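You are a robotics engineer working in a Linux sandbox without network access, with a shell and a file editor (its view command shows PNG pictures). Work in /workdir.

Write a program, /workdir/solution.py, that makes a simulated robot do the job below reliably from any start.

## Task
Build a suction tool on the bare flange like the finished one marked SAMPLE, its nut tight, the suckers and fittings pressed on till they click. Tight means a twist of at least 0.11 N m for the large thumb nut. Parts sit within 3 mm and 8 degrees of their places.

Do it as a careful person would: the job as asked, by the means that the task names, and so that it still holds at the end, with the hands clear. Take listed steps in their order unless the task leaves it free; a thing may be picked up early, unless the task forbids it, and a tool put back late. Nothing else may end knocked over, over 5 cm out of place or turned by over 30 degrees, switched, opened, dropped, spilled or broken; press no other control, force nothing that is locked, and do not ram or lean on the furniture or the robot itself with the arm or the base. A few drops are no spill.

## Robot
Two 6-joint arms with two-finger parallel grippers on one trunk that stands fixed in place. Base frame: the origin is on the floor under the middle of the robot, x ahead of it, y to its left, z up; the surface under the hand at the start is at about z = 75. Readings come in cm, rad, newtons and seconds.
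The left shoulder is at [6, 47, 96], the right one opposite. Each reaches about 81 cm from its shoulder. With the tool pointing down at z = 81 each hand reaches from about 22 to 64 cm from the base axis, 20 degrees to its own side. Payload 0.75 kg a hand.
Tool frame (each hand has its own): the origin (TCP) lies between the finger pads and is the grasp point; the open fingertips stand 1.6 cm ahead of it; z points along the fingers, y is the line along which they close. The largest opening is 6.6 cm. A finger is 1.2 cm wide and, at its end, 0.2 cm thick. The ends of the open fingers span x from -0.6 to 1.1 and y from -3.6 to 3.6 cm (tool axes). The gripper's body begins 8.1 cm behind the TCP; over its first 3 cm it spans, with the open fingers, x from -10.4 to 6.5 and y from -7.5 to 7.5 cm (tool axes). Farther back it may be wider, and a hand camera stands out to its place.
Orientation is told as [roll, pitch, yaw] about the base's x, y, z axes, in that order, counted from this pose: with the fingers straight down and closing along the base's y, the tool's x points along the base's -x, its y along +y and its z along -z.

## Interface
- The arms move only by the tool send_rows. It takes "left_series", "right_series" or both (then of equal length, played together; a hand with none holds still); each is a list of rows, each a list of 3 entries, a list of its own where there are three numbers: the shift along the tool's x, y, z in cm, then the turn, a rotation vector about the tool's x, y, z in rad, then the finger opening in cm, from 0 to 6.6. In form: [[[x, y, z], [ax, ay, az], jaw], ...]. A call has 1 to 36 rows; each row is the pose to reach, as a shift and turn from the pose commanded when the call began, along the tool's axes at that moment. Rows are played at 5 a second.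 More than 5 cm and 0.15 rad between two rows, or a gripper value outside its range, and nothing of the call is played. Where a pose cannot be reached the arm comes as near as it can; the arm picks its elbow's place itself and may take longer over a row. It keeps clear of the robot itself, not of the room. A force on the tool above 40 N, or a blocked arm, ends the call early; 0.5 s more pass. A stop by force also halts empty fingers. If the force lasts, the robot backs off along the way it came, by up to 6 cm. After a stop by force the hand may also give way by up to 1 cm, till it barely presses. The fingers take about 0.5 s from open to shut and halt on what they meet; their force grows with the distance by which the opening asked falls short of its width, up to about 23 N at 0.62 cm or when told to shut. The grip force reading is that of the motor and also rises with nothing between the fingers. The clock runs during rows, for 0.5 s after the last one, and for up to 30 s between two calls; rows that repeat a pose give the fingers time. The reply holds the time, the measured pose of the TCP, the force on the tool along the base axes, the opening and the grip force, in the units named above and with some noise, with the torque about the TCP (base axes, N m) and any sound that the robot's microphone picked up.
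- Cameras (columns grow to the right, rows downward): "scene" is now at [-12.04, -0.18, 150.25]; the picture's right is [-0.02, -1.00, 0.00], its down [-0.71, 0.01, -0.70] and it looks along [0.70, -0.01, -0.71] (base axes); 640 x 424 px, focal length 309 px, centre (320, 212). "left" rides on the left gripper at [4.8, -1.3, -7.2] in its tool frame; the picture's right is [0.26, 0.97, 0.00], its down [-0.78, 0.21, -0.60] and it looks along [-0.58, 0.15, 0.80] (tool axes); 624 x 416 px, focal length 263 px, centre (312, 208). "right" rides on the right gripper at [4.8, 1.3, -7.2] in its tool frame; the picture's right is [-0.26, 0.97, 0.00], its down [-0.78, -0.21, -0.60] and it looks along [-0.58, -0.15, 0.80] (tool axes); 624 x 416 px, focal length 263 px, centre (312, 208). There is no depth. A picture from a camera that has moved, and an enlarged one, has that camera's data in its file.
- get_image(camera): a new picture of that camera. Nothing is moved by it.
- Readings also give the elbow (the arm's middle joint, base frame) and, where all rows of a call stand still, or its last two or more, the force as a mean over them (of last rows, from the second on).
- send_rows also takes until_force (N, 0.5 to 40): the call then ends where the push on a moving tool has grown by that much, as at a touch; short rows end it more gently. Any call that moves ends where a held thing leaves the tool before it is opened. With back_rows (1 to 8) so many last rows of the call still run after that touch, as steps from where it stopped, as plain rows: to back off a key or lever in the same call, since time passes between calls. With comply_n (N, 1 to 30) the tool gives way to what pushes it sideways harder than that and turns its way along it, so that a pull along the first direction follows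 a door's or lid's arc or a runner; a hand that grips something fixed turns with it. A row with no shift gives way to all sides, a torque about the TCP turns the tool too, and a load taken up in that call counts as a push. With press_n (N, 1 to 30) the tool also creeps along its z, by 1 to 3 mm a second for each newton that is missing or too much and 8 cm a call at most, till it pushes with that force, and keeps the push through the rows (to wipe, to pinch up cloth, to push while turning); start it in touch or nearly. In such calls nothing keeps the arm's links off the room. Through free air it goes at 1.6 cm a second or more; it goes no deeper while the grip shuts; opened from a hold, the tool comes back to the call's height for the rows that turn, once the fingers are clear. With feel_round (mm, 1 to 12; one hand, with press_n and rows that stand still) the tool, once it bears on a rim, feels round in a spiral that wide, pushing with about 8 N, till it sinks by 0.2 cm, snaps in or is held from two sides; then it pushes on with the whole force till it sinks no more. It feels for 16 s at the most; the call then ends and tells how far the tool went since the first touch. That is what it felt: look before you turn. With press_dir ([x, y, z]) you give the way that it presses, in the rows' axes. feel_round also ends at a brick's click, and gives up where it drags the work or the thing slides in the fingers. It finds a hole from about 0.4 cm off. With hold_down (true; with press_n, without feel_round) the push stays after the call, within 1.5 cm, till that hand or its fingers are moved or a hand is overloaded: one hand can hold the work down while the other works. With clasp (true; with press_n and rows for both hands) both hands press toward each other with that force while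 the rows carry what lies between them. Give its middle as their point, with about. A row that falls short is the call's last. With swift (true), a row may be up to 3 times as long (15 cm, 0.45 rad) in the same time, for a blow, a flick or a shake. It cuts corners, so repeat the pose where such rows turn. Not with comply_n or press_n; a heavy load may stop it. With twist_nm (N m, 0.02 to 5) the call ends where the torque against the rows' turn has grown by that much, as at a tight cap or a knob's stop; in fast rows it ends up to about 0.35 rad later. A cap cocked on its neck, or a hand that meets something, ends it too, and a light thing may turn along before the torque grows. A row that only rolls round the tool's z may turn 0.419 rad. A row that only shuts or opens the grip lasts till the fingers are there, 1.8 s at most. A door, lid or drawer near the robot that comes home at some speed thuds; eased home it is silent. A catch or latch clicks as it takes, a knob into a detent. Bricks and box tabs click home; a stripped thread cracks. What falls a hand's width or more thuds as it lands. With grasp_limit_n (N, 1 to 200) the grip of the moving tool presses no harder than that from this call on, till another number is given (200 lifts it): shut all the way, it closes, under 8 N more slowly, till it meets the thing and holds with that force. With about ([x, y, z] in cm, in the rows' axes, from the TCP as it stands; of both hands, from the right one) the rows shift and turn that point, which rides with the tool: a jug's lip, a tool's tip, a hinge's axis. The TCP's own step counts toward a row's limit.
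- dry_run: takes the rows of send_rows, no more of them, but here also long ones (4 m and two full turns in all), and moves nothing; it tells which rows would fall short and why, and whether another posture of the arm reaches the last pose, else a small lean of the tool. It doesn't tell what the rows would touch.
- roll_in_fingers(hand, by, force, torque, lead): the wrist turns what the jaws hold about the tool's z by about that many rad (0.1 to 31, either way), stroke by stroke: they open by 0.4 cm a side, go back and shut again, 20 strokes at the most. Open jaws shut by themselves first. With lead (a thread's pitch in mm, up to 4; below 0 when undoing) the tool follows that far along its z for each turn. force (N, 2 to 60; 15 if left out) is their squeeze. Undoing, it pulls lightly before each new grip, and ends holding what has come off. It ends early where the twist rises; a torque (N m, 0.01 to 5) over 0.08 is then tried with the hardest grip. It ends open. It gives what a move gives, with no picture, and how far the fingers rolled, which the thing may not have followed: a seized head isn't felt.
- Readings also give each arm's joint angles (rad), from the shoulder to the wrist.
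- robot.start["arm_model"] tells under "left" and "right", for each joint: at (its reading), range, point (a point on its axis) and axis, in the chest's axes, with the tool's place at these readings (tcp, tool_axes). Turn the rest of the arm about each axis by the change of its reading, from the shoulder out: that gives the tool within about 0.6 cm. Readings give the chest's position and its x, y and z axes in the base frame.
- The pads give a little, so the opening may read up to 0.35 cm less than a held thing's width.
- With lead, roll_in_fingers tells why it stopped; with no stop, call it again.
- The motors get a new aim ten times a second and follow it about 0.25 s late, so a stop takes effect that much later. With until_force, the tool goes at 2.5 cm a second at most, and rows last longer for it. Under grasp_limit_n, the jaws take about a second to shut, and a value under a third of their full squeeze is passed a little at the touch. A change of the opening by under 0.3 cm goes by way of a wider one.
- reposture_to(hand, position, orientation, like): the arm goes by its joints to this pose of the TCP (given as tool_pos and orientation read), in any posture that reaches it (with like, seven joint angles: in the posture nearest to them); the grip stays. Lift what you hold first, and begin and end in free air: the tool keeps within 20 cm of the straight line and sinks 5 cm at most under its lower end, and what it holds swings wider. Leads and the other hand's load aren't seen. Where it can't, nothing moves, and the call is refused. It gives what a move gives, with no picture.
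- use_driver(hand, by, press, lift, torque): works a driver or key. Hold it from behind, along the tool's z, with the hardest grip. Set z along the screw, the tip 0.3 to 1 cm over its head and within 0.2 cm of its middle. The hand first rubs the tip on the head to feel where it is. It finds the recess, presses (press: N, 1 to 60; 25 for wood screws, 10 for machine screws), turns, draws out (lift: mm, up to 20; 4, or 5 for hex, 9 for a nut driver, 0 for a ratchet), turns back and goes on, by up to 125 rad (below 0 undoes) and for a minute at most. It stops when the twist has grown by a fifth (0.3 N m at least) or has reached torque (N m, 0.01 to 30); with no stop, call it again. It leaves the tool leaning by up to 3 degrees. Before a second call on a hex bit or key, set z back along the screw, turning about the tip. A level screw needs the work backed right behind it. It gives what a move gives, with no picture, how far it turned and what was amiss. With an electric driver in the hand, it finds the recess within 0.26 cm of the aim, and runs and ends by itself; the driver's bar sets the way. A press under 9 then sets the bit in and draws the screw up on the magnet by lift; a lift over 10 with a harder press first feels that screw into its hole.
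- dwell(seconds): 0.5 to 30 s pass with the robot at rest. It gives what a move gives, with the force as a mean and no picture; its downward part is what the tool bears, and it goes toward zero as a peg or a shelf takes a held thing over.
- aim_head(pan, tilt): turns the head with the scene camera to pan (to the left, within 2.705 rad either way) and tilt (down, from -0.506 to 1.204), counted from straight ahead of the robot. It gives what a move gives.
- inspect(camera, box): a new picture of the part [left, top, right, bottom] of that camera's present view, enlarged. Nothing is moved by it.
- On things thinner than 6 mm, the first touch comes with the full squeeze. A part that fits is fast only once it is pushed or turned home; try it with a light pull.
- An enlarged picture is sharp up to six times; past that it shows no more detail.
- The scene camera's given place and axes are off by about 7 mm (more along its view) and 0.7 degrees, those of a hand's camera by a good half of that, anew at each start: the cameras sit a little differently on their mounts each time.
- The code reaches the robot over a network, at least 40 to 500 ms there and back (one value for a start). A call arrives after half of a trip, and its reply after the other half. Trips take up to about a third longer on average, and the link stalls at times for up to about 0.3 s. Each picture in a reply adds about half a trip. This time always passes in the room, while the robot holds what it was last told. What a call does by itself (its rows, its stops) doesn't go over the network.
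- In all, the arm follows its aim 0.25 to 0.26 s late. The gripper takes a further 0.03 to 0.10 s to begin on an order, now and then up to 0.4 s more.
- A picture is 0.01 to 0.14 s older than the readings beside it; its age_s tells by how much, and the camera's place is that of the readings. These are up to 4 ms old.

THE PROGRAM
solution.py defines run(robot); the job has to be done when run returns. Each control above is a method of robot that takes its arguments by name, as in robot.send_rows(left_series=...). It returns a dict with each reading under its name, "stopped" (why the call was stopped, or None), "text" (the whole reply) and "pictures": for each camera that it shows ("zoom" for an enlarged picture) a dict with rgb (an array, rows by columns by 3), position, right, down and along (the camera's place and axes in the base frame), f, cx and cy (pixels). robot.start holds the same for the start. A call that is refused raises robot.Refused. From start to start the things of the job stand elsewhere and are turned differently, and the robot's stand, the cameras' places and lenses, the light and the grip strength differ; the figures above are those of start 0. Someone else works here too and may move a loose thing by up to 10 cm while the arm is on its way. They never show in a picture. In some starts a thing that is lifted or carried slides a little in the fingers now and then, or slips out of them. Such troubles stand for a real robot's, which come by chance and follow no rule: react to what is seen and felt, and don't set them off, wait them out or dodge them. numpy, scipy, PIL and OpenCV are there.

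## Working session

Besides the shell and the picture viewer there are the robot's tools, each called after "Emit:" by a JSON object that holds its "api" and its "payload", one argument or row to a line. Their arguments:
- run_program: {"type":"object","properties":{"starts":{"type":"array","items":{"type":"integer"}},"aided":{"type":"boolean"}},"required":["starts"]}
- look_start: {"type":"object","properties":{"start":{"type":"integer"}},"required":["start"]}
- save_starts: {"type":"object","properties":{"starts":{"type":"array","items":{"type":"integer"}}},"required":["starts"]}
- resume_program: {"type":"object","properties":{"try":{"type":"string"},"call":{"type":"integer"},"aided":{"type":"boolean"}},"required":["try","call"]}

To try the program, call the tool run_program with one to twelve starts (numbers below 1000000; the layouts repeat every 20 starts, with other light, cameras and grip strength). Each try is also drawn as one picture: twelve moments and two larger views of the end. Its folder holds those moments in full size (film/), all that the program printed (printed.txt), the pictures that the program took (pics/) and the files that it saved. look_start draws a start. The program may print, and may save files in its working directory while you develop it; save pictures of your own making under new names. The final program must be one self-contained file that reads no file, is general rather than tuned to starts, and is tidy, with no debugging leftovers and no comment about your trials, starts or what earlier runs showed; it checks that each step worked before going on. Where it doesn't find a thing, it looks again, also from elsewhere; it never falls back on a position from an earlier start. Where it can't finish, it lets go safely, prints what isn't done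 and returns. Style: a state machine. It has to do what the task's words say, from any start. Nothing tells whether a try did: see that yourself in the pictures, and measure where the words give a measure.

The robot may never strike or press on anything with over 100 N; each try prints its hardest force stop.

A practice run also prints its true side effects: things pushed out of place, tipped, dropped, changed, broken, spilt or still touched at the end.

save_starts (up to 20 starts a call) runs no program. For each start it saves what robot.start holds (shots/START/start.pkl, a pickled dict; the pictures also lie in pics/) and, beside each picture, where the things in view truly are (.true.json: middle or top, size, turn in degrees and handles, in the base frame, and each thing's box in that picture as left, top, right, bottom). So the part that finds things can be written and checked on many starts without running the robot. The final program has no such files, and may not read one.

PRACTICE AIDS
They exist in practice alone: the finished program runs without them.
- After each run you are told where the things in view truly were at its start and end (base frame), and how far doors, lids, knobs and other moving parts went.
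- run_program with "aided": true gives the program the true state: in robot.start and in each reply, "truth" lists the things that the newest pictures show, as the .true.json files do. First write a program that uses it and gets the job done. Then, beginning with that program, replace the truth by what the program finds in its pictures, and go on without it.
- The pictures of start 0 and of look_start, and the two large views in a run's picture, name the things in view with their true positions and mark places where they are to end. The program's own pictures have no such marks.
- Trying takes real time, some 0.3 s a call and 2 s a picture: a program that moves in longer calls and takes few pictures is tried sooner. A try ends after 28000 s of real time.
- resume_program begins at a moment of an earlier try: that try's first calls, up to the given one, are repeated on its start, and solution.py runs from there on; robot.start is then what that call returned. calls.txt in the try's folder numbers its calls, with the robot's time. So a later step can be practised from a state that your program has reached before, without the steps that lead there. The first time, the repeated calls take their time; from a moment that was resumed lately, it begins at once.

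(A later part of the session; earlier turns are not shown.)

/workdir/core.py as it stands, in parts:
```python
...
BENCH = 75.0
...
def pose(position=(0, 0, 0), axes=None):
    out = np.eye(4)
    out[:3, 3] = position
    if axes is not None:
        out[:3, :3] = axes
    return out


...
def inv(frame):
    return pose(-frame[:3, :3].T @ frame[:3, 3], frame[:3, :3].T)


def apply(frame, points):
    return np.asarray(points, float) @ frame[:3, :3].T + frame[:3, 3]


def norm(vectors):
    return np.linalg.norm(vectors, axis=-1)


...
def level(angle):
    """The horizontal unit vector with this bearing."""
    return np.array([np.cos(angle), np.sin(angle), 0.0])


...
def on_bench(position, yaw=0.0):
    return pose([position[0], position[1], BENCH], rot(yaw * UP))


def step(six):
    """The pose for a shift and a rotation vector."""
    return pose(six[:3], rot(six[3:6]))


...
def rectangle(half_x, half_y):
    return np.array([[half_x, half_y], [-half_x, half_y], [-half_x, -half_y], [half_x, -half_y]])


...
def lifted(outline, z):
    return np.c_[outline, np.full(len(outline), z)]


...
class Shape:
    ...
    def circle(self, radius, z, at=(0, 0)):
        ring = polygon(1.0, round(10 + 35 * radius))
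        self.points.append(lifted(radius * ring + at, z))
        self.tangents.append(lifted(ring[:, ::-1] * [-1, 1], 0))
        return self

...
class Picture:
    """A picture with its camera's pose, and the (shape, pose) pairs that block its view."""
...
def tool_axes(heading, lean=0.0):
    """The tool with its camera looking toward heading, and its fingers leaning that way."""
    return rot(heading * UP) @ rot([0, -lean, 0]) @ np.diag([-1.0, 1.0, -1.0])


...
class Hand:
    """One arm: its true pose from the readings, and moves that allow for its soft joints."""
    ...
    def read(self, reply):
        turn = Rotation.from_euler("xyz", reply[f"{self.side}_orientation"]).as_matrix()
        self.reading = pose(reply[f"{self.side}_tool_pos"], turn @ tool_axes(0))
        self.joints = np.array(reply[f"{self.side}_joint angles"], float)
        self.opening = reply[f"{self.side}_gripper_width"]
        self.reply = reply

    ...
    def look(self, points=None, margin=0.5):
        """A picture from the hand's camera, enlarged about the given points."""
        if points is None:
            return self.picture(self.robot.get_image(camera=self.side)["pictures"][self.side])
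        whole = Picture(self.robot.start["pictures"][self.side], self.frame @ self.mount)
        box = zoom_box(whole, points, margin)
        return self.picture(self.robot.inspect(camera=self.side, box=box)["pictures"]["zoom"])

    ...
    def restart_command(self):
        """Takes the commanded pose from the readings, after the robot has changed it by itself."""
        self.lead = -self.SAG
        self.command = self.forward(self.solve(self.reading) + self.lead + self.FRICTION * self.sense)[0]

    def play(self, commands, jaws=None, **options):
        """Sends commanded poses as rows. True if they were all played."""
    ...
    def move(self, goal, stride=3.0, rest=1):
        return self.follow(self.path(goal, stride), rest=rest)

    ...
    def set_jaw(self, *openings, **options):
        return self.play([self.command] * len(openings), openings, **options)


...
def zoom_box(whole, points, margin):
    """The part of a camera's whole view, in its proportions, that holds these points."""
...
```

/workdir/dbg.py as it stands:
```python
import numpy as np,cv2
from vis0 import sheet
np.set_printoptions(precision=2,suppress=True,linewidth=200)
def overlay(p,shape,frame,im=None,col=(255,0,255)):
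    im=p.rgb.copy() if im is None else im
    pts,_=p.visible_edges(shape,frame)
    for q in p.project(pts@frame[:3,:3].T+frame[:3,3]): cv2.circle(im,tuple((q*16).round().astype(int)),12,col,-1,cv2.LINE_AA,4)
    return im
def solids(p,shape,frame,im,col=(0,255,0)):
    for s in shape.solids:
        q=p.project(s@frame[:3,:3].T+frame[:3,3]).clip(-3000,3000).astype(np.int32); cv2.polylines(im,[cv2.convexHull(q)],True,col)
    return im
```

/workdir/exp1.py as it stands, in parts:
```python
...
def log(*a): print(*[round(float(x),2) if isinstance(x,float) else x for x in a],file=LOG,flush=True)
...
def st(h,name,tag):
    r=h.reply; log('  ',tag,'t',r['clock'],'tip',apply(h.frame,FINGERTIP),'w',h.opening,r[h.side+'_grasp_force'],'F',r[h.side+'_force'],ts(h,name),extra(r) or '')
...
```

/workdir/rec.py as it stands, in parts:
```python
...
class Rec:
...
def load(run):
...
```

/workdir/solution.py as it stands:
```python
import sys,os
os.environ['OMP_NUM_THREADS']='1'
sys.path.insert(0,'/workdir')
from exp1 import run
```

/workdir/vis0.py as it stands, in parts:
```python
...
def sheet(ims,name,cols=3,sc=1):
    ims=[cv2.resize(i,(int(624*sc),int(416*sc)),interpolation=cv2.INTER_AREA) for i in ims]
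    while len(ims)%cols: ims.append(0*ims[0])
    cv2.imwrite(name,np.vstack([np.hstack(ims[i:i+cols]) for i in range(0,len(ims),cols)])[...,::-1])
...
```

View /workdir/runs/008_start6/film.png

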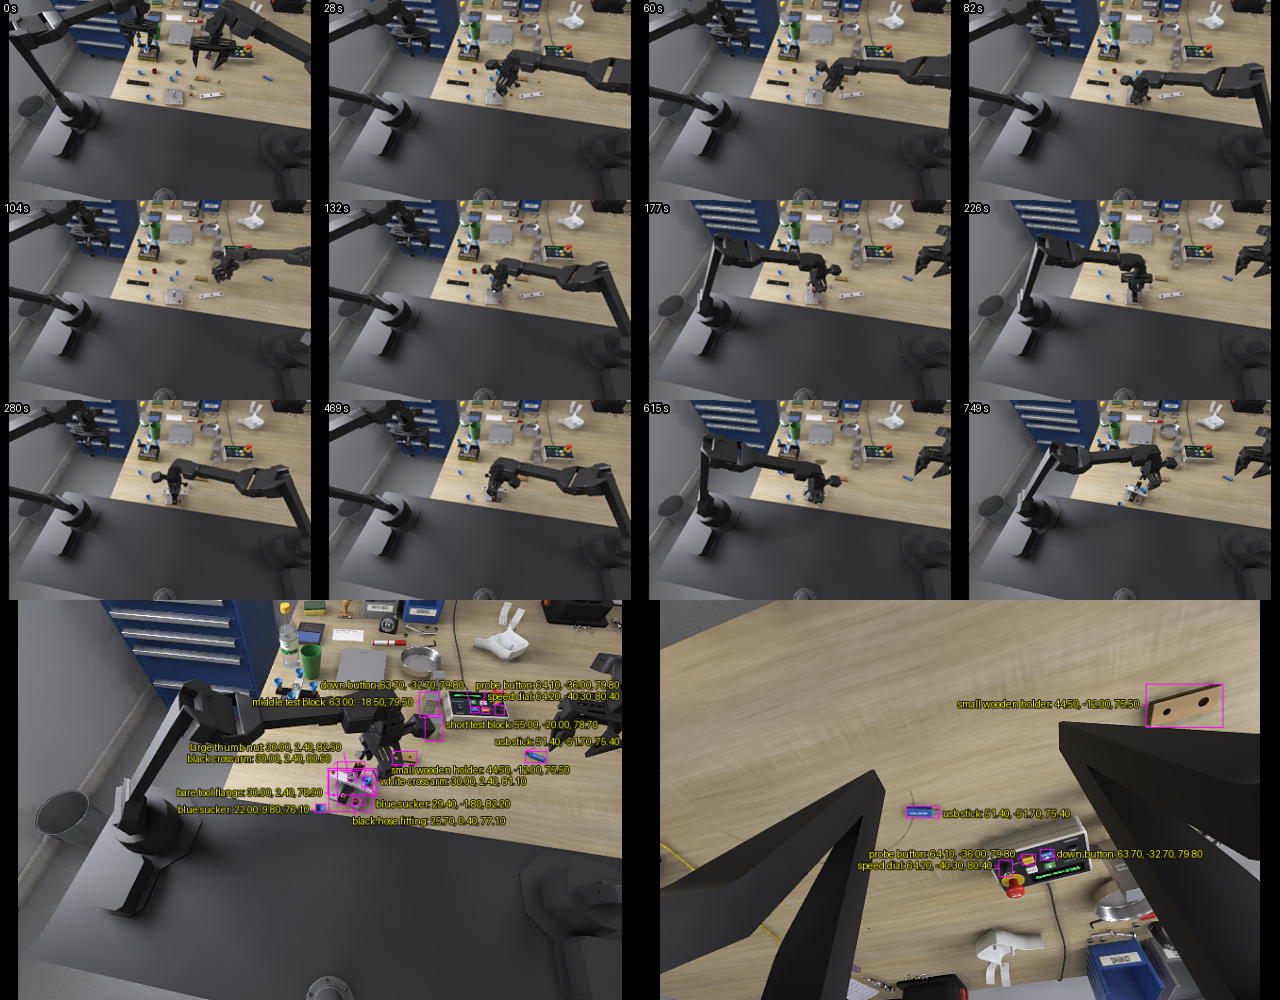

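```bash
cd /workdir && sed -n 250,268p runs/008_start6/calls.txt | cut -c1-200; python -c "
from rec import *
from dbg import *
import cv2
L=load('runs/008_start6')
m=L[0][2]['arm_model']['right']
print(m)
ims=[]
for i,(n,kw,r) in enumerate(L):
    if 225<i<275 and r['pictures']:
        print(i,n); ims.append(list(r['pictures'].values())[0]['rgb'])
sheet(ims[:12],3,'v/a.png')
"; cat vis0.py | grep -n "def sheet" -A12
```

```text
250 312.7 s inspect
251 313.1 s inspect
252 314.5 s send_rows
253 315.6 s send_rows
254 316.7 s send_rows
255 317.7 s send_rows
256 318.8 s send_rows
257 319.9 s send_rows
258 321.3 s send_rows
259 322.8 s send_rows
260 324.3 s send_rows
261 325.8 s send_rows
262 327.3 s send_rows
263 400.4 s roll_in_fingers
264 400.6 s get_image
265 468.9 s roll_in_fingers
266 469.0 s get_image
267 495.2 s roll_in_fingers
268 495.4 s get_image
{'at': [1.06657, 0.35238, 0.0, 1.13621, 0.00017, 1.67656, 1.06011], 'range': [[-3.05433, 3.05433], [-1.81514, 1.22173], [0.0, 0.0], [0.03491, 3.10669], [-3.05433, 3.05433], [-1.8326, 2.19911], [-3.05433, 3.05433]], 'point': [[6.0, -47.0, -4.81], [6.0, -47.0, 0.0], [6.0, -47.0, 0.0], [13.7, -33.04, 26.1], [23.33, -15.59, 27.74], [28.15, -6.86, 28.57], [28.03, -7.08, 18.09]], 'axis': [[0.0, 0.0, 1.0], [-0.8755, 0.4831, 0.0], [0.0, 0.0, 0.0], [-0.8755, 0.4831, 0.0], [0.4815, 0.8726, 0.0821], [-0.8756, 0.4831, 0.0002], [-0.0115, -0.0205, -0.9997]], 'slides': [False, False, False, False, False, False, False], 'tcp': [27.93, -7.27, 8.6], 'tool_axes': [[-0.9999, -0.0055, 0.0109], [-0.0057, 0.9998, -0.0204], [-0.0107, -0.0205, -0.9997]]}
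227 get_image
230 inspect
232 inspect
240 inspect
244 inspect
245 inspect
250 inspect
251 inspect
264 get_image
266 get_image
268 get_image
270 get_image
274 get_image
124:def sheet(ims,name,cols=3,sc=1):
125-    ims=[cv2.resize(i,(int(624*sc),int(416*sc)),interpolation=cv2.INTER_AREA) for i in ims]
126-    while len(ims)%cols: ims.append(0*ims[0])
127-    cv2.imwrite(name,np.vstack([np.hstack(ims[i:i+cols]) for i in range(0,len(ims),cols)])[...,::-1])
128-def shift_search(v,S,T,rad=60,mask=None,yaws=(0,),scales=(1,)):
129-    g=cv2.GaussianBlur(v.img,(0,0),2); gx=cv2.Sobel(g,-1,1,0)/8; gy=cv2.Sobel(g,-1,0,1)/8
130-    A=np.dstack([(gx*gx).sum(2),(gx*gy).sum(2),(gy*gy).sum(2)]); A/=(A[...,0]+A[...,2]+.01)[...,None]
131-    A=np.dstack([A[...,0]-A[...,2],2*A[...,1]])
132-    if mask is not None: A[mask]=0
133-    A=np.pad(A,((rad,rad),(rad,rad),(0,0))); best=(-1e9,)
134-    for y in yaws:
135-      for sc in scales:
136-        T2=nudge(T,np.r_[(T[:3,3]-v.T[:3,3])*(sc-1),0,0,y])Traceback (most recent call last):
  File "<string>", line 12, in <module>
    sheet(ims[:12],3,'v/a.png')
    ~~~~~^^^^^^^^^^^^^^^^^^^^^^
  File "/workdir/vis0.py", line 126, in sheet
    while len(ims)%cols: ims.append(0*ims[0])
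          ~~~~~~~~^~~~~
TypeError: unsupported operand type(s) for %: 'int' and 'str'
```

```bash
cd /workdir && python -c "
from rec import *
from dbg import *
import cv2
L=load('runs/008_start6')
ims=[list(L[i][2]['pictures'].values())[0]['rgb'] for i in (230,232,240,251,264,270)]
sheet(ims,'v/a.png',3,.8)
"
```

```text
(no output)
```

View /workdir/v/a.png

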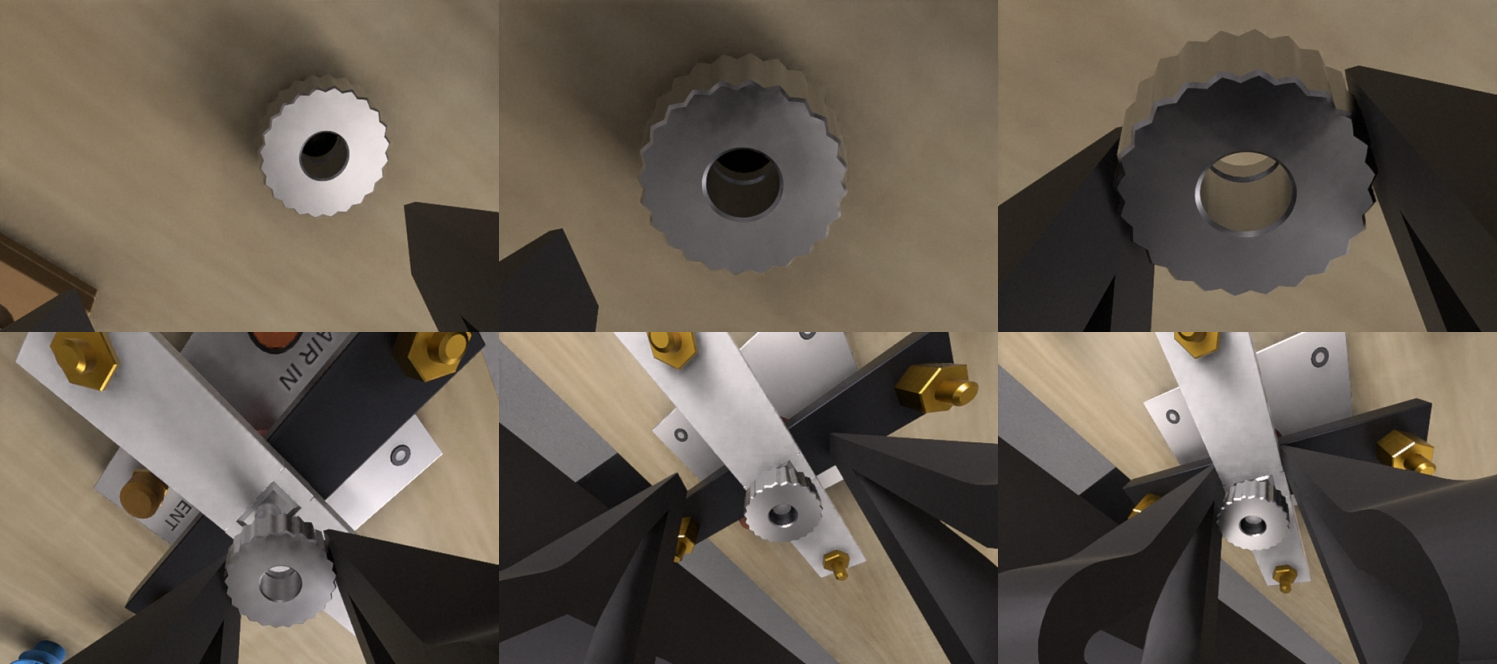

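```bash
cd /workdir && cat > exp2.py <<'EOF'
from exp1 import *
import rec
class Fake:
    def __init__(s,r,start): s._r=r; s.start=start; s.Refused=r.Refused
    def __getattr__(s,n): return getattr(s._r,n)
def run(robot):
    now=robot.start; log(list(now.keys()))
    S=rec.load('/workdir/runs/008_start6')[0][2]
    robot=Fake(Rec(robot),S)
    h=Hand(robot,'right'); h.zero=np.radians([0,-.31,0,.15,3.62,.92,-2.22]); h.read(now); h.restart_command(); h.jaw=0
    name='large thumb nut'
    def s(tag):
        st(h,name,tag); log('      J7',h.joints[6],'tq',h.reply['right_wrist_torque'])
    def roll(by,jaw,stepsize=.41,**o):
        n=int(abs(by)/stepsize)+1
        return h.play([h.command@step([0,0,0,0,0,by*(k+1)/n]) for k in range(n)],[jaw]*n,**o)
    s('start')
    for k in range(12):
        ok=roll(2.9-h.joints[6],0,twist_nm=.08,grasp_limit_n=8); s('roll')
        if not ok:
            h.look()
            for j in range(4): roll(.02,0); s('small')
        h.set_jaw(3.4,3.4); s('open')
        roll(-2.9-h.joints[6],3.4); s('back')
        if k in(0,2): h.play([h.command@step([0,0,.3,0,0,0])])
        h.look()
        h.set_jaw(0,0,grasp_limit_n=8); s('shut')
EOF
echo "from exp2 import run" > solution.py
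```

```text
(no output)
```

Emit:
{"api": "resume_program", "payload": {
  "try": "008_start6",
  "call": 262,
  "aided": true
}}

```text
start 6: the program crashed; ended at 327 s after 0 calls; force stops 0; side effects: st nut is still touched; picture: runs/009_start6/film.png
truly, at the start (base frame, cm): bare tool flange middle [28.6, 2.7, 78.9], turned 7.0 degrees; red collar middle [44.9, 17.5, 76.2], turned -3.0 degrees; black cross arm middle [34.8, 25.9, 76.6], turned 91.0 degrees; white cross arm middle [33.3, -18.2, 76.1], turned 107.0 degrees; large thumb nut middle [37.1, -6.2, 75.7], turned 130.0 degrees; black hose fitting middle [31.6, -6.7, 76.2], turned -137.0 degrees; brass silencer middle [43.1, -22.4, 76.3], turned -169.0 degrees; blue sucker middle [42.2, 26.2, 76.1], turned 33.0 degrees; blue sucker middle [25.6, 17.1, 76.1], turned 77.0 degrees; blue sucker middle [45.7, 2.9, 76.1], turned -61.0 degrees; blue sucker middle [40.6, 5.8, 76.1], turned 105.0 degrees; small wooden holder middle [44.5, -12.0, 75.5], turned -90.0 degrees; short test block middle [55.0, -20.0, 78.7], turned -93.0 degrees; middle test block middle [63.0, -18.5, 79.5], turned -88.0 degrees
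truly, at the end (base frame, cm): bare tool flange middle [28.6, 2.6, 78.9], turned 8.0 degrees; red collar middle [28.6, 2.6, 77.8], turned -20.0 degrees; black cross arm middle [28.6, 2.6, 80.6], turned -172.0 degrees; white cross arm middle [28.6, 2.5, 81.1], turned 98.0 degrees; large thumb nut middle [28.6, 2.6, 82.5], turned 143.0 degrees; black hose fitting middle [25.5, -0.9, 77.1], turned -123.0 degrees; brass silencer middle [32.6, 0.1, 77.1], turned -129.0 degrees; blue sucker middle [42.2, 26.2, 76.1], turned 33.0 degrees; blue sucker middle [25.6, 17.1, 76.1], turned 77.0 degrees; blue sucker middle [45.7, 2.9, 76.1], turned -61.0 degrees; blue sucker middle [40.6, 5.8, 76.1], turned 105.0 degrees; small wooden holder middle [44.5, -12.0, 75.5], turned -90.0 degrees; short test block middle [55.0, -20.0, 78.7], turned -93.0 degrees; middle test block middle [63.0, -18.5, 79.5], turned -88.0 degrees
truly, parts that move: speed dial turns from 0 (shut) to 70 (open) degrees: 70 at the start, 70 to 70 on the way, 70 at the end; probe button slides from 0 (shut) to 3 (open) mm: -0 at the start, -0 to -0 on the way, -0 at the end; down button slides from 0 (shut) to 3 (open) mm: -0 at the start, -0 to -0 on the way, -0 at the end; power switch turns from 0 (shut) to 20 (open) degrees: 20 at the start, 20 to 20 on the way, 20 at the end; parts scale tare button slides from 0 (shut) to 2 (open) mm: -0 at the start, -0 to -0 on the way, -0 at the end
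Traceback (most recent call last):
  File "solution.py", line 1, in <module>
    from exp2 import run
ModuleNotFoundError: No module named 'exp2'
```

```bash
cd /workdir && cat runs/008_start6/solution.py; sed 's/exp1/exp2/' runs/008_start6/solution.py > solution.py
```

```text
import sys,os
os.environ['OMP_NUM_THREADS']='1'
sys.path.insert(0,'/workdir')
from exp1 import run
```

Emit:
{"api": "resume_program", "payload": {
  "try": "008_start6",
  "call": 262,
  "aided": true
}}

```text
start 6: the program ran to its end; ended at 484 s after 67 calls; force stops 0; side effects: none; picture: runs/010_start6/film.png
truly, at the start (base frame, cm): bare tool flange middle [28.6, 2.7, 78.9], turned 7.0 degrees; red collar middle [44.9, 17.5, 76.2], turned -3.0 degrees; black cross arm middle [34.8, 25.9, 76.6], turned 91.0 degrees; white cross arm middle [33.3, -18.2, 76.1], turned 107.0 degrees; large thumb nut middle [37.1, -6.2, 75.7], turned 130.0 degrees; black hose fitting middle [31.6, -6.7, 76.2], turned -137.0 degrees; brass silencer middle [43.1, -22.4, 76.3], turned -169.0 degrees; blue sucker middle [42.2, 26.2, 76.1], turned 33.0 degrees; blue sucker middle [25.6, 17.1, 76.1], turned 77.0 degrees; blue sucker middle [45.7, 2.9, 76.1], turned -61.0 degrees; blue sucker middle [40.6, 5.8, 76.1], turned 105.0 degrees; small wooden holder middle [44.5, -12.0, 75.5], turned -90.0 degrees; short test block middle [55.0, -20.0, 78.7], turned -93.0 degrees; middle test block middle [63.0, -18.5, 79.5], turned -88.0 degrees
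truly, at the end (base frame, cm): bare tool flange middle [25.7, 3.7, 78.9], turned -37.0 degrees; red collar middle [25.8, 3.7, 77.8], turned -65.0 degrees; black cross arm middle [25.8, 3.7, 80.6], turned 143.0 degrees; white cross arm middle [25.8, 3.7, 81.1], turned 53.0 degrees; large thumb nut middle [25.7, 3.7, 81.7], turned 82.0 degrees; black hose fitting middle [21.1, 3.5, 77.1], turned -168.0 degrees; brass silencer middle [26.8, -0.9, 77.1], turned -175.0 degrees; blue sucker middle [42.2, 26.2, 76.1], turned 33.0 degrees; blue sucker middle [25.6, 17.1, 76.1], turned 77.0 degrees; blue sucker middle [45.7, 2.9, 76.1], turned -61.0 degrees; blue sucker middle [40.6, 5.8, 76.1], turned 105.0 degrees; small wooden holder middle [44.5, -12.0, 75.5], turned -90.0 degrees; short test block middle [55.0, -20.0, 78.7], turned -93.0 degrees; middle test block middle [63.0, -18.5, 79.5], turned -88.0 degrees
```

```bash
cd /workdir; cut -c1-260 runs/010_start6/dev.txt | paste - - | sed 's/  */ /g' | head -70
```

```text
['stopped', 'text', 'clock', 'left_tool_pos', 'left_orientation', 'left_force', 'left_wrist_torque', 'left_gripper_width', 'left_grasp_force', 'left_joint angles', 'left_elbow', 'right_tool_pos', 'right_orientation', 'right_force', 'right_wrist_torque', 'right	 start t 327.3 tip [27.35 3.48 81.81] w 2.35 31.6 F [4.0, 7.5, -2.6] (([28.6, 2.6, 82.5], 0, 143.0, 81.8), ([28.6, 2.6, 78.9], 0, 8.0)) {'arm_model': {'left': {'at': [0.71646, 0.16982, 0.0, 1.4303, 0.00471, 1.56277, 0.71262], 'range': [[-3.05433, 3.05433], 
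 J7 0.03 tq [-0.06, -0.01, 0.06]	 roll t 329.4 tip [27.54 4.19 81.86] w 2.38 8.6 F [0.3, 1.7, -5.0] (([28.9, 3.5, 82.5], 0, -21.0, 81.8), ([28.9, 3.5, 78.9], 0, -23.0)) 
 J7 2.89 tq [0.07, -0.14, 0.1]	 open t 330.6 tip [27.53 4.19 81.91] w 3.39 0.1 F [2.3, 5.7, -3.3] (([28.9, 3.5, 82.5], 0, -21.0, 81.8), ([28.9, 3.5, 78.9], 0, -23.0)) 
 J7 2.9 tq [-0.08, -0.03, 0.0]	 back t 334.4 tip [27.76 4.14 82.06] w 3.39 0.1 F [-0.4, -1.6, -3.0] (([28.9, 3.5, 82.5], 0, -5.0, 81.8), ([28.9, 3.5, 78.9], 0, -23.0)) 
 J7 -2.89 tq [0.04, -0.02, -0.09]	 shut t 337.2 tip [27.67 4.35 82.1 ] w 2.44 7.3 F [-1.7, -2.4, 0.0] (([28.9, 3.4, 82.5], 0, -5.0, 81.8), ([28.9, 3.4, 78.9], 0, -23.0)) 
 J7 -2.9 tq [0.06, -0.04, 0.02]	 roll t 343.2 tip [27.58 4.38 82.14] w 2.41 5.9 F [-0.1, 2.2, -0.6] (([28.9, 3.6, 82.4], 0, 38.0, 81.7), ([28.9, 3.6, 78.9], 0, -27.0)) 
 J7 2.89 tq [-0.02, -0.08, 0.11]	 open t 344.3 tip [27.54 4.4 82.17] w 3.39 0.0 F [-0.1, -0.6, -1.9] (([28.9, 3.6, 82.4], 0, 38.0, 81.7), ([28.9, 3.6, 78.9], 0, -27.0)) 
 J7 2.89 tq [-0.06, -0.04, 0.08]	 back t 348.1 tip [27.75 4.29 82.21] w 3.39 0.0 F [-1.5, -2.3, -2.0] (([28.9, 3.6, 82.4], 0, 38.0, 81.7), ([28.9, 3.6, 78.9], 0, -27.0)) 
 J7 -2.88 tq [0.03, -0.05, -0.09]	 shut t 350.2 tip [27.7 4.34 82.25] w 2.38 6.7 F [-0.1, 1.5, -0.5] (([29.0, 3.5, 82.4], 0, 38.0, 81.7), ([29.0, 3.5, 78.9], 0, -27.0)) 
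 J7 -2.89 tq [-0.16, -0.05, -0.04]	 roll t 356.3 tip [27.64 4.37 82.3 ] w 2.38 6.2 F [1.5, 6.2, 0.2] (([29.0, 3.5, 82.2], 0, 68.0, 81.5), ([29.0, 3.5, 78.9], 0, -30.0)) 
 J7 2.89 tq [-0.19, -0.01, 0.14]	 open t 357.3 tip [27.61 4.45 82.29] w 3.39 0.1 F [0.4, 3.6, -0.7] (([29.0, 3.5, 82.2], 0, 68.0, 81.5), ([29.0, 3.5, 78.9], 0, -30.0)) 
 J7 2.89 tq [-0.06, 0.01, 0.08]	 back t 361.0 tip [27.84 4.35 82.27] w 3.39 0.1 F [1.6, 4.6, -1.6] (([29.0, 3.5, 82.2], 0, 68.0, 81.5), ([29.0, 3.5, 78.9], 0, -30.0)) 
 J7 -2.88 tq [0.08, 0.03, -0.06]	 shut t 364.0 tip [27.75 4.37 82.27] w 2.38 6.4 F [-0.2, 0.1, -0.2] (([29.0, 3.5, 82.2], 0, 68.0, 81.5), ([29.0, 3.5, 78.9], 0, -30.0)) 
 J7 -2.89 tq [-0.07, 0.01, 0.01]	 roll t 370.5 tip [27.61 4.4 82.22] w 2.38 6.4 F [-1.0, -2.5, 0.7] (([28.9, 3.4, 82.1], 0, 99.0, 81.4), ([28.9, 3.4, 78.9], 0, -33.0)) 
 J7 2.88 tq [-0.07, 0.06, 0.07]	 open t 371.8 tip [27.65 4.58 82.25] w 3.39 0.0 F [0.6, 1.3, -0.3] (([28.9, 3.4, 82.1], 0, 98.0, 81.4), ([28.9, 3.4, 78.9], 0, -33.0)) 
 J7 2.89 tq [-0.12, -0.03, 0.07]	 back t 375.4 tip [27.85 4.42 82.25] w 3.39 0.0 F [0.1, -0.5, 0.6] (([28.9, 3.4, 82.1], 0, 98.0, 81.4), ([28.9, 3.4, 78.9], 0, -33.0)) 
 J7 -2.88 tq [-0.05, 0.04, -0.07]	 shut t 377.4 tip [27.68 4.32 82.21] w 2.38 6.1 F [1.1, 1.2, 1.2] (([28.9, 3.4, 82.1], 0, 98.0, 81.4), ([28.9, 3.4, 78.9], 0, -33.0)) 
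 J7 -2.89 tq [-0.2, -0.07, -0.01]	 roll t 383.6 tip [27.63 4.34 82.17] w 2.38 6.2 F [-1.4, -2.7, 0.4] (([29.0, 3.4, 82.0], 0, 128.0, 81.3), ([29.0, 3.4, 78.9], 0, -35.0)) 
 J7 2.89 tq [-0.05, -0.02, 0.1]	 open t 384.6 tip [27.66 4.46 82.16] w 3.39 0.0 F [0.0, 1.4, 0.1] (([29.0, 3.4, 82.0], 0, 128.0, 81.3), ([29.0, 3.4, 78.9], 0, -35.0)) 
 J7 2.9 tq [-0.09, 0.0, 0.1]	 back t 388.4 tip [27.81 4.51 82.24] w 3.39 0.0 F [0.5, 0.9, -0.1] (([29.0, 3.4, 82.0], 0, 128.0, 81.3), ([29.0, 3.4, 78.9], 0, -35.0)) 
 J7 -2.89 tq [0.08, -0.06, -0.07]	 shut t 390.5 tip [27.79 4.39 82.23] w 2.38 6.4 F [0.4, 0.7, -0.3] (([29.0, 3.4, 82.0], 0, 128.0, 81.3), ([29.0, 3.4, 78.9], 0, -35.0)) 
 J7 -2.89 tq [-0.07, 0.03, 0.02]	 roll t 397.0 tip [27.64 4.42 82.23] w 2.38 5.7 F [1.6, 1.5, 0.4] (([28.9, 3.4, 81.9], 0, 159.0, 81.2), ([28.9, 3.4, 78.9], 0, -36.0)) 
 J7 2.89 tq [0.04, 0.01, 0.09]	 open t 398.3 tip [27.64 4.41 82.25] w 3.39 0.1 F [-2.3, -4.9, -0.6] (([28.9, 3.4, 81.9], 0, 159.0, 81.2), ([28.9, 3.4, 78.9], 0, -36.0)) 
 J7 2.89 tq [0.05, -0.04, 0.06]	 back t 401.9 tip [27.78 4.31 82.29] w 3.39 0.0 F [-3.0, -8.9, -0.1] (([28.9, 3.4, 81.9], 0, 159.0, 81.2), ([28.9, 3.4, 78.9], 0, -36.0)) 
 J7 -2.88 tq [0.08, 0.01, -0.07]	 shut t 404.0 tip [27.75 4.31 82.34] w 2.38 6.4 F [-3.4, -9.2, 0.1] (([29.0, 3.4, 81.9], 0, 159.0, 81.2), ([29.0, 3.4, 78.9], 0, -36.0)) 
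 J7 -2.89 tq [0.09, 0.01, 0.0]	 roll t 410.5 tip [27.66 4.51 82.22] w 2.38 6.3 F [1.6, 5.0, 0.8] (([29.0, 3.4, 81.8], 0, -171.0, 81.1), ([29.0, 3.4, 78.9], 0, -36.0)) 
 J7 2.88 tq [-0.13, -0.02, 0.08]	 open t 411.8 tip [27.66 4.52 82.22] w 3.39 0.0 F [2.0, 4.8, -0.3] (([29.0, 3.4, 81.8], 0, -171.0, 81.1), ([29.0, 3.4, 78.9], 0, -36.0)) 
 J7 2.9 tq [-0.04, 0.05, 0.05]	 back t 415.5 tip [27.83 4.41 82.31] w 3.39 0.1 F [0.7, 1.2, 1.4] (([29.0, 3.4, 81.8], 0, -171.0, 81.1), ([29.0, 3.4, 78.9], 0, -36.0)) 
 J7 -2.89 tq [-0.05, 0.09, -0.12]	 shut t 417.6 tip [27.89 4.51 82.31] w 2.38 6.1 F [2.1, 5.6, 0.3] (([29.0, 3.4, 81.8], 0, -171.0, 81.1), ([29.0, 3.4, 78.9], 0, -36.0)) 
 J7 -2.9 tq [-0.09, 0.03, 0.0]	 roll t 421.1 tip [27.44 3.62 82.24] w 0.81 0.2 F [0.1, -0.8, 1.3] (([29.1, 4.6, 81.7], 0, 81.0, 81.0), ([29.1, 4.6, 78.9], 0, -38.0)) {'stopped': 'stopped in row 9 (right hand): the held thing left the tool; the commanded pose is now the measured one', 'st
 J7 -0.22 tq [-0.05, -0.03, -0.08]	 small t 422.2 tip [27.49 3.62 82.24] w 0.03 0.0 F [-1.7, -6.7, -0.9] (([29.1, 4.7, 81.7], 0, 81.0, 81.0), ([29.1, 4.7, 78.9], 0, -38.0)) 
 J7 -0.21 tq [0.07, 0.02, 0.06]	 small t 423.0 tip [27.49 3.63 82.25] w 0.03 0.4 F [-1.4, -3.4, -0.3] (([29.1, 4.7, 81.7], 0, 81.0, 81.0), ([29.1, 4.7, 78.9], 0, -38.0)) 
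 J7 -0.19 tq [0.05, 0.0, 0.1]	 small t 424.1 tip [27.48 3.64 82.26] w 0.03 0.1 F [-2.1, -2.6, -0.9] (([29.1, 4.7, 81.7], 0, 81.0, 81.0), ([29.1, 4.7, 78.9], 0, -38.0)) 
 J7 -0.17 tq [0.04, -0.03, 0.06]	 small t 425.0 tip [27.47 3.64 82.26] w 0.03 0.2 F [-1.7, -3.8, 0.1] (([29.1, 4.7, 81.7], 0, 81.0, 81.0), ([29.1, 4.7, 78.9], 0, -38.0)) 
 J7 -0.15 tq [0.05, 0.02, 0.06]	 open t 426.3 tip [27.47 3.65 82.26] w 3.45 0.0 F [-0.5, -2.3, -0.3] (([29.1, 4.7, 81.7], 0, 81.0, 81.0), ([29.1, 4.7, 78.9], 0, -38.0)) 
 J7 -0.14 tq [0.01, 0.01, 0.06]	 back t 428.3 tip [28.18 4.25 82.36] w 3.45 0.2 F [-2.8, -7.1, -1.1] (([27.3, 3.9, 81.7], 0, 85.0, 81.0), ([27.3, 3.9, 78.9], 0, -37.0)) 
 J7 -2.89 tq [0.13, 0.0, -0.07]	 shut t 431.6 tip [27.72 4.5 82.39] w 0.0 13.9 F [0.4, 2.9, 0.0] (([27.3, 3.9, 81.7], 0, 85.0, 81.0), ([27.3, 3.9, 78.9], 0, -37.0)) 
 J7 -2.9 tq [-0.08, -0.01, -0.11]	 roll t 437.7 tip [27.72 4.25 82.24] w 0.0 14.0 F [-1.2, -4.2, -0.3] (([27.3, 3.9, 81.7], 0, 85.0, 81.0), ([27.3, 3.9, 78.9], 0, -37.0)) 
 J7 2.89 tq [0.05, -0.08, 0.08]	 open t 439.0 tip [28.13 4.1 82.23] w 3.39 0.1 F [0.2, -1.6, -0.2] (([26.3, 4.0, 81.7], 0, 85.0, 81.0), ([26.3, 4.0, 78.9], 0, -37.0)) 
 J7 2.89 tq [-0.04, -0.04, 0.05]	 back t 442.7 tip [27.94 4.27 82.27] w 3.39 0.1 F [1.0, 0.4, -0.1] (([25.9, 3.8, 81.7], 0, 84.0, 81.0), ([25.9, 3.8, 78.9], 0, -37.0)) 
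 J7 -2.88 tq [0.06, -0.06, -0.06]	 shut t 445.9 tip [27.92 4.25 82.19] w 0.0 19.1 F [1.8, 3.3, 0.0] (([25.9, 3.8, 81.7], 0, 84.0, 81.0), ([25.9, 3.8, 78.9], 0, -37.0)) 
 J7 -2.89 tq [-0.09, 0.07, -0.08]	 roll t 451.6 tip [27.63 4.3 82.23] w 0.0 19.6 F [-0.2, -2.5, -1.0] (([25.9, 3.8, 81.7], 0, 84.0, 81.0), ([25.9, 3.8, 78.9], 0, -37.0)) 
 J7 2.88 tq [-0.03, 0.04, 0.04]	 open t 452.9 tip [27.67 4.29 82.24] w 3.39 0.1 F [0.1, -1.3, 0.4] (([25.8, 3.8, 81.7], 0, 84.0, 81.0), ([25.8, 3.8, 78.9], 0, -37.0)) 
 J7 2.89 tq [-0.03, 0.02, 0.04]	 back t 456.6 tip [27.99 4.24 82.24] w 3.39 0.2 F [0.6, -0.2, -0.2] (([25.8, 3.8, 81.7], 0, 83.0, 81.0), ([25.8, 3.8, 78.9], 0, -37.0)) 
 J7 -2.88 tq [0.04, -0.04, -0.06]	 shut t 459.7 tip [27.85 4.22 82.22] w 0.0 16.6 F [0.1, -2.1, -1.4] (([25.8, 3.8, 81.7], 0, 83.0, 81.0), ([25.8, 3.8, 78.9], 0, -37.0)) 
 J7 -2.9 tq [0.06, 0.02, 0.08]	 roll t 463.3 tip [27.67 4.33 82.25] w 0.0 17.1 F [0.4, 0.2, 0.0] (([25.8, 3.8, 81.7], 0, 83.0, 81.0), ([25.8, 3.8, 78.9], 0, -37.0)) 
 J7 2.89 tq [-0.02, -0.02, 0.05]	 open t 464.6 tip [27.69 4.35 82.27] w 3.39 0.0 F [1.2, 3.2, 0.5] (([25.8, 3.8, 81.7], 0, 83.0, 81.0), ([25.8, 3.8, 78.9], 0, -37.0)) 
 J7 2.9 tq [-0.06, 0.04, 0.07]	 back t 468.5 tip [27.86 4.18 82.21] w 3.39 0.0 F [0.6, 0.5, 0.7] (([25.7, 3.7, 81.7], 0, 82.0, 81.0), ([25.7, 3.7, 78.9], 0, -37.0)) 
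 J7 -2.89 tq [-0.06, 0.02, -0.09]	 shut t 471.5 tip [27.79 4.22 82.22] w 0.0 19.0 F [-0.5, -1.1, 0.0] (([25.7, 3.7, 81.7], 0, 82.0, 81.0), ([25.7, 3.7, 78.9], 0, -37.0)) 
 J7 -2.9 tq [-0.08, 0.03, -0.07]	 roll t 475.6 tip [27.63 4.33 82.3 ] w 0.0 19.2 F [0.3, 2.4, -1.1] (([25.7, 3.7, 81.7], 0, 82.0, 81.0), ([25.7, 3.7, 78.9], 0, -37.0)) 
 J7 2.89 tq [-0.05, 0.0, 0.04]	 open t 476.8 tip [27.66 4.48 82.28] w 3.39 0.1 F [2.7, 6.8, 0.1] (([25.7, 3.7, 81.7], 0, 82.0, 81.0), ([25.7, 3.7, 78.9], 0, -37.0)) 
 J7 2.9 tq [-0.06, 0.05, -0.02]	 back t 480.5 tip [27.81 4.21 82.27] w 3.39 0.0 F [-3.2, -7.5, -0.8] (([25.7, 3.7, 81.7], 0, 82.0, 81.0), ([25.7, 3.7, 78.9], 0, -37.0)) 
 J7 -2.89 tq [0.07, -0.06, -0.07]	 shut t 483.6 tip [27.8 4.21 82.31] w 0.0 17.5 F [-2.9, -5.6, 0.2] (([25.7, 3.7, 81.7], 0, 82.0, 81.0), ([25.7, 3.7, 78.9], 0, -37.0)) 
 J7 -2.9 tq [0.05, 0.03, 0.01]	
```

```bash
cd /workdir && cat tab.py; cat > lay.py <<'EOF'
import json,glob,numpy as np,cv2
def layout(s):
    out=[]
    for f in glob.glob(f'/workdir/shots/{s}/**/*.true.json',recursive=True):
        d=json.load(open(f)); d=d if isinstance(d,list) else d.get('things',d)
        for t in d:
            if 'centre' in t and not any(o['name']==t['name'] and o['centre']==t['centre'] for o in out): out.append(t)
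    return out
if __name__=='__main__':
    ims=[]
    col={'flange':(150,150,150),'collar':(0,0,255),'black cross':(0,0,0),'white':(220,200,200),'nut':(100,160,100),'hose':(0,128,255),'silencer':(0,200,220),'sucker':(255,100,0)}
    for s in range(20):
        im=np.full((260,400,3),255,np.uint8); P=lambda x,y:(int(200-y*4),int(260-(x-15)*4))
        for sy in(47,-47):
            cv2.circle(im,P(6,sy),57*4,(0,180,0)); cv2.circle(im,P(6,sy),68*4,(180,230,180))
        for t in layout(s):
            c=next((v for k,v in col.items() if k in t['name']),None)
            if 'size' not in t: continue
            a=np.radians(t.get('yaw',0)); R=np.array([[np.cos(a),-np.sin(a)],[np.sin(a),np.cos(a)]])
            q=np.array([[1,1],[-1,1],[-1,-1],[1,-1]])*np.array(t['size'][:2])/2@R.T+t['centre'][:2]
            q=np.array([P(*p) for p in q])
            cv2.fillPoly(im,[q],c) if c else cv2.polylines(im,[q],True,(200,0,200))
        cv2.putText(im,str(s),(5,20),0,.7,(0,0,0)); cv2.rectangle(im,(0,0),(399,259),(0,0,0)); ims.append(im)
    cv2.imwrite('v/lay.png',np.vstack([np.hstack(ims[i:i+4]) for i in range(0,20,4)]))
    print(layout(0))
EOF
python lay.py | cut -c1-1500
```

```text
import json,pickle
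for s in range(20):
    t=json.load(open(f'shots/{s}/pics/000_scene.true.json'))['things']
    st=pickle.load(open(f'shots/{s}/start.pkl','rb'))
    print('---',s,st['left_tool_pos'],st['right_tool_pos'],st['head pan, tilt'],st['pictures']['scene']['f'])
    o=[]
    for x in t:
        if 'block' in x['name'] or 'size' not in x: continue
        n=x['name']
        o.append(f"{n if 'sucker' not in n else n[:4]} {x['centre'][0]:.0f},{x['centre'][1]:.0f}"+(f" y{x['yaw']:.0f}" if 'arm' in n or 'flange' in n else ''))
    print('; '.join(o))
import collections
c=collections.Counter()
for s in range(20):
    t=json.load(open(f'shots/{s}/pics/000_scene.true.json'))['things']
    for x in t: c[(x['name'],str(x.get('size')),str(x.get('foot_top_z')),x.get('tilt'))]+=1
for k,v in sorted(c.items(),key=str): print(k,v)
[{'name': 'bare tool flange', 'centre': [45.8, 4.5, 78.9], 'size': [10.4, 9.2, 7.7], 'yaw': -97.0, 'tilt': 0, 'foot_top_z': [75.0, 82.7], 'box': [279, 240, 318, 271]}, {'name': 'red collar', 'centre': [42.7, -5.0, 76.2], 'size': [3.0, 3.0, 2.4], 'yaw': 96.0, 'tilt': 0, 'foot_top_z': [75.0, 77.4], 'box': [326, 256, 336, 269]}, {'name': 'black cross arm', 'centre': [41.2, 20.7, 76.6], 'size': [13.6, 2.6, 3.2], 'yaw': 124.0, 'tilt': 0, 'foot_top_z': [75.0, 78.2], 'box': [219, 254, 266, 285]}, {'name': 'white cross arm', 'centre': [35.3, 2.0, 76.1], 'size': [13.6, 2.6, 2.2], 'yaw': -82.0, 'tilt': 0, 'foot_top_z': [75.0, 77.2], 'box': [282, 278, 332, 294]}, {'name': 'large thumb nut', 'centre': [51.5, -4.6, 75.7], 'size': [2.5, 2.5, 1.4], 'yaw': -123.0, 'tilt': 0, 'foot_top_z': [75.0, 76.4], 'box': [325, 236, 333, 244]}, {'name': 'black hose fitting', 'centre': [44.4, -22.9, 76.2], 'size': [1.8, 1.8, 2.5], 'yaw': 72.0, 'tilt': 0, 'foot_top_z': [75.0, 77.5], 'box': [387, 253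, 394, 261]}, {'name': 'brass silencer', 'centre': [45.0, -9.1, 76.3], 'size': [1.6, 1.6, 2.6], 'yaw': -160.0, 'tilt': 0, 'foot_top_z': [75.0, 77.6], 'box': [342, 252, 347, 259]}, {'name': 'blue sucker', 'centre': [28.8, 0.8, 76.1], 'size': [2.7, 2.7, 2.1], 'yaw': -83.0, 'tilt': 0, 'foot_top_z': [75.0, 77.1], 'box': [306, 300, 317, 312]}, {'name': 'blue sucker', 'centre': [51.2, 14.6, 76.1], 'size': [2.7, 2.7, 2.1], 'yaw': 141.0, 'tilt': 0, 'foot_top_z': [75.0, 77.1]}, {'name': 'blue sucker', 'centre': [31.6, -9
```

View /workdir/v/lay.png

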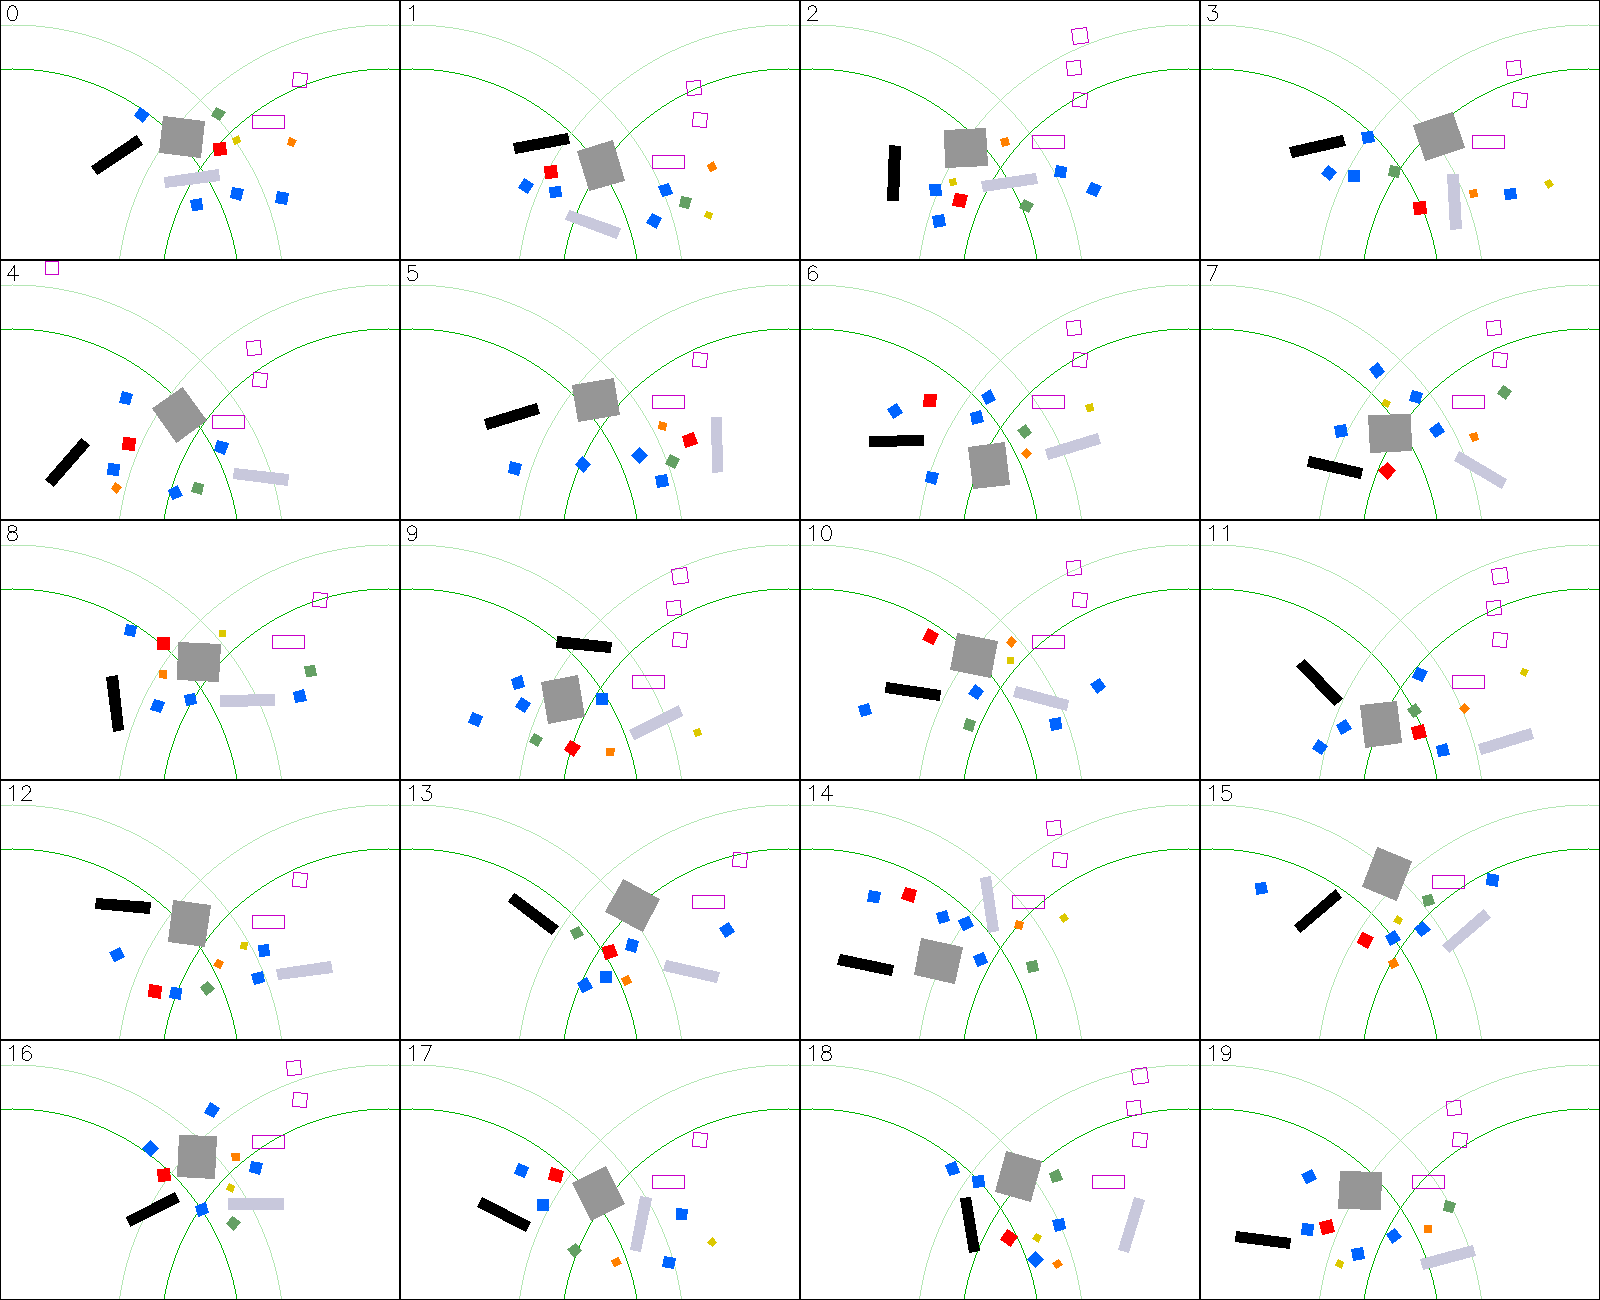

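```bash
cd /workdir && cat > t3.py <<'EOF'
from lay import *
from core import *
SHO=np.array([[6,47],[6,-47]])
for d1,d2 in((56.5,57),(56.5,60),(56.5,62),(56.5,64),(57.5,66)):
    res=[]
    for s in range(20):
        L=layout(s); F=[t for t in L if 'flange' in t['name']][0]
        P=[t for t in L if any(k in t['name'] for k in('collar','cross','nut','hose','silencer','sucker','holder'))]
        best=(99,)
        for x in np.arange(28,50,1.):
          for y in np.arange(-14,14.1,1.):
            d=np.sort(norm(SHO-[x,y]))
            if d[0]>d1 or d[1]>d2: continue
            for dy in(0,-20,20,-40,40):
                T=inv(on_bench([x,y],np.radians(F['yaw']+dy))); n=0
                for t in P:
                    c=np.array([t['centre']]); r=t['size'][1]/2
                    if t['size'][0]>5: c=c+np.linspace(-1,1,5)[:,None]*(t['size'][0]/2-r)*level(np.radians(t['yaw']))
                    q=abs(apply(T,c)[:,:2]); gap=(norm(np.maximum(q-[5.2,4.6],0))-r).min()
                    late='sucker' in t['name'] or 'nut' in t['name']
                    if gap<1.2 or late and min(norm(q-[5.6,0]).min(),norm(q-[0,5.6]).min())<4.5: n+=1+9*('holder' in t['name'])
                best=min(best,(n,norm(np.array(F['centre'][:2])-[x,y])))
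        res.append(best[0])
    print(d1,d2,res,np.mean(res))
EOF
python t3.py
cat > exp3.py <<'EOF'
from exp1 import *
def run(robot):
    robot=Rec(robot); S=robot.start
    H=[Hand(robot,s) for s in('left','right')]
    for h in H: h.move(pose([30,np.sign(h.shoulder[1])*42,104],tool_axes(0)),4,0)
    r=robot.aim_head(pan=0,tilt=.95)
    w=Picture(robot.get_image(camera='scene')['pictures']['scene'])
    for x in(30,55):
        for y in(30,0,-30):
            robot.inspect(camera='scene',box=zoom_box(w,lifted(rectangle(15,18)+[x,y],BENCH),1))
    for h in H:
        s=np.sign(h.shoulder[1])
        h.move(pose([36,s*16,100],tool_axes(-s*.6,-.1)),4,1); h.look()
        h.move(pose([30,s*42,104],tool_axes(0)),4,0)
    l,r=H
    l.move(pose([35,14,92],tool_axes(0)),4,0)
    r.move(pose([35,-14,100],tool_axes(1.57,.9)),4,0); r.look()
    l.move(pose([35,14,92],tool_axes(1.57)),4,0); r.look()
EOF
sed -i 's/exp2/exp3/' solution.py
```

```text
56.5 57 [2, 0, 1, 0, 1, 0, 0, 0, 0, 1, 0, 0, 1, 2, 0, 0, 0, 0, 1, 1] 0.5
56.5 60 [1, 0, 1, 0, 0, 0, 0, 0, 0, 1, 0, 0, 0, 1, 0, 0, 0, 0, 0, 1] 0.25
56.5 62 [1, 0, 1, 0, 0, 0, 0, 0, 0, 0, 0, 0, 0, 1, 0, 0, 0, 0, 0, 0] 0.15
56.5 64 [0, 0, 0, 0, 0, 0, 0, 0, 0, 0, 0, 0, 0, 0, 0, 0, 0, 0, 0, 0] 0.0
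57.5 66 [0, 0, 0, 0, 0, 0, 0, 0, 0, 0, 0, 0, 0, 0, 0, 0, 0, 0, 0, 0] 0.0
```

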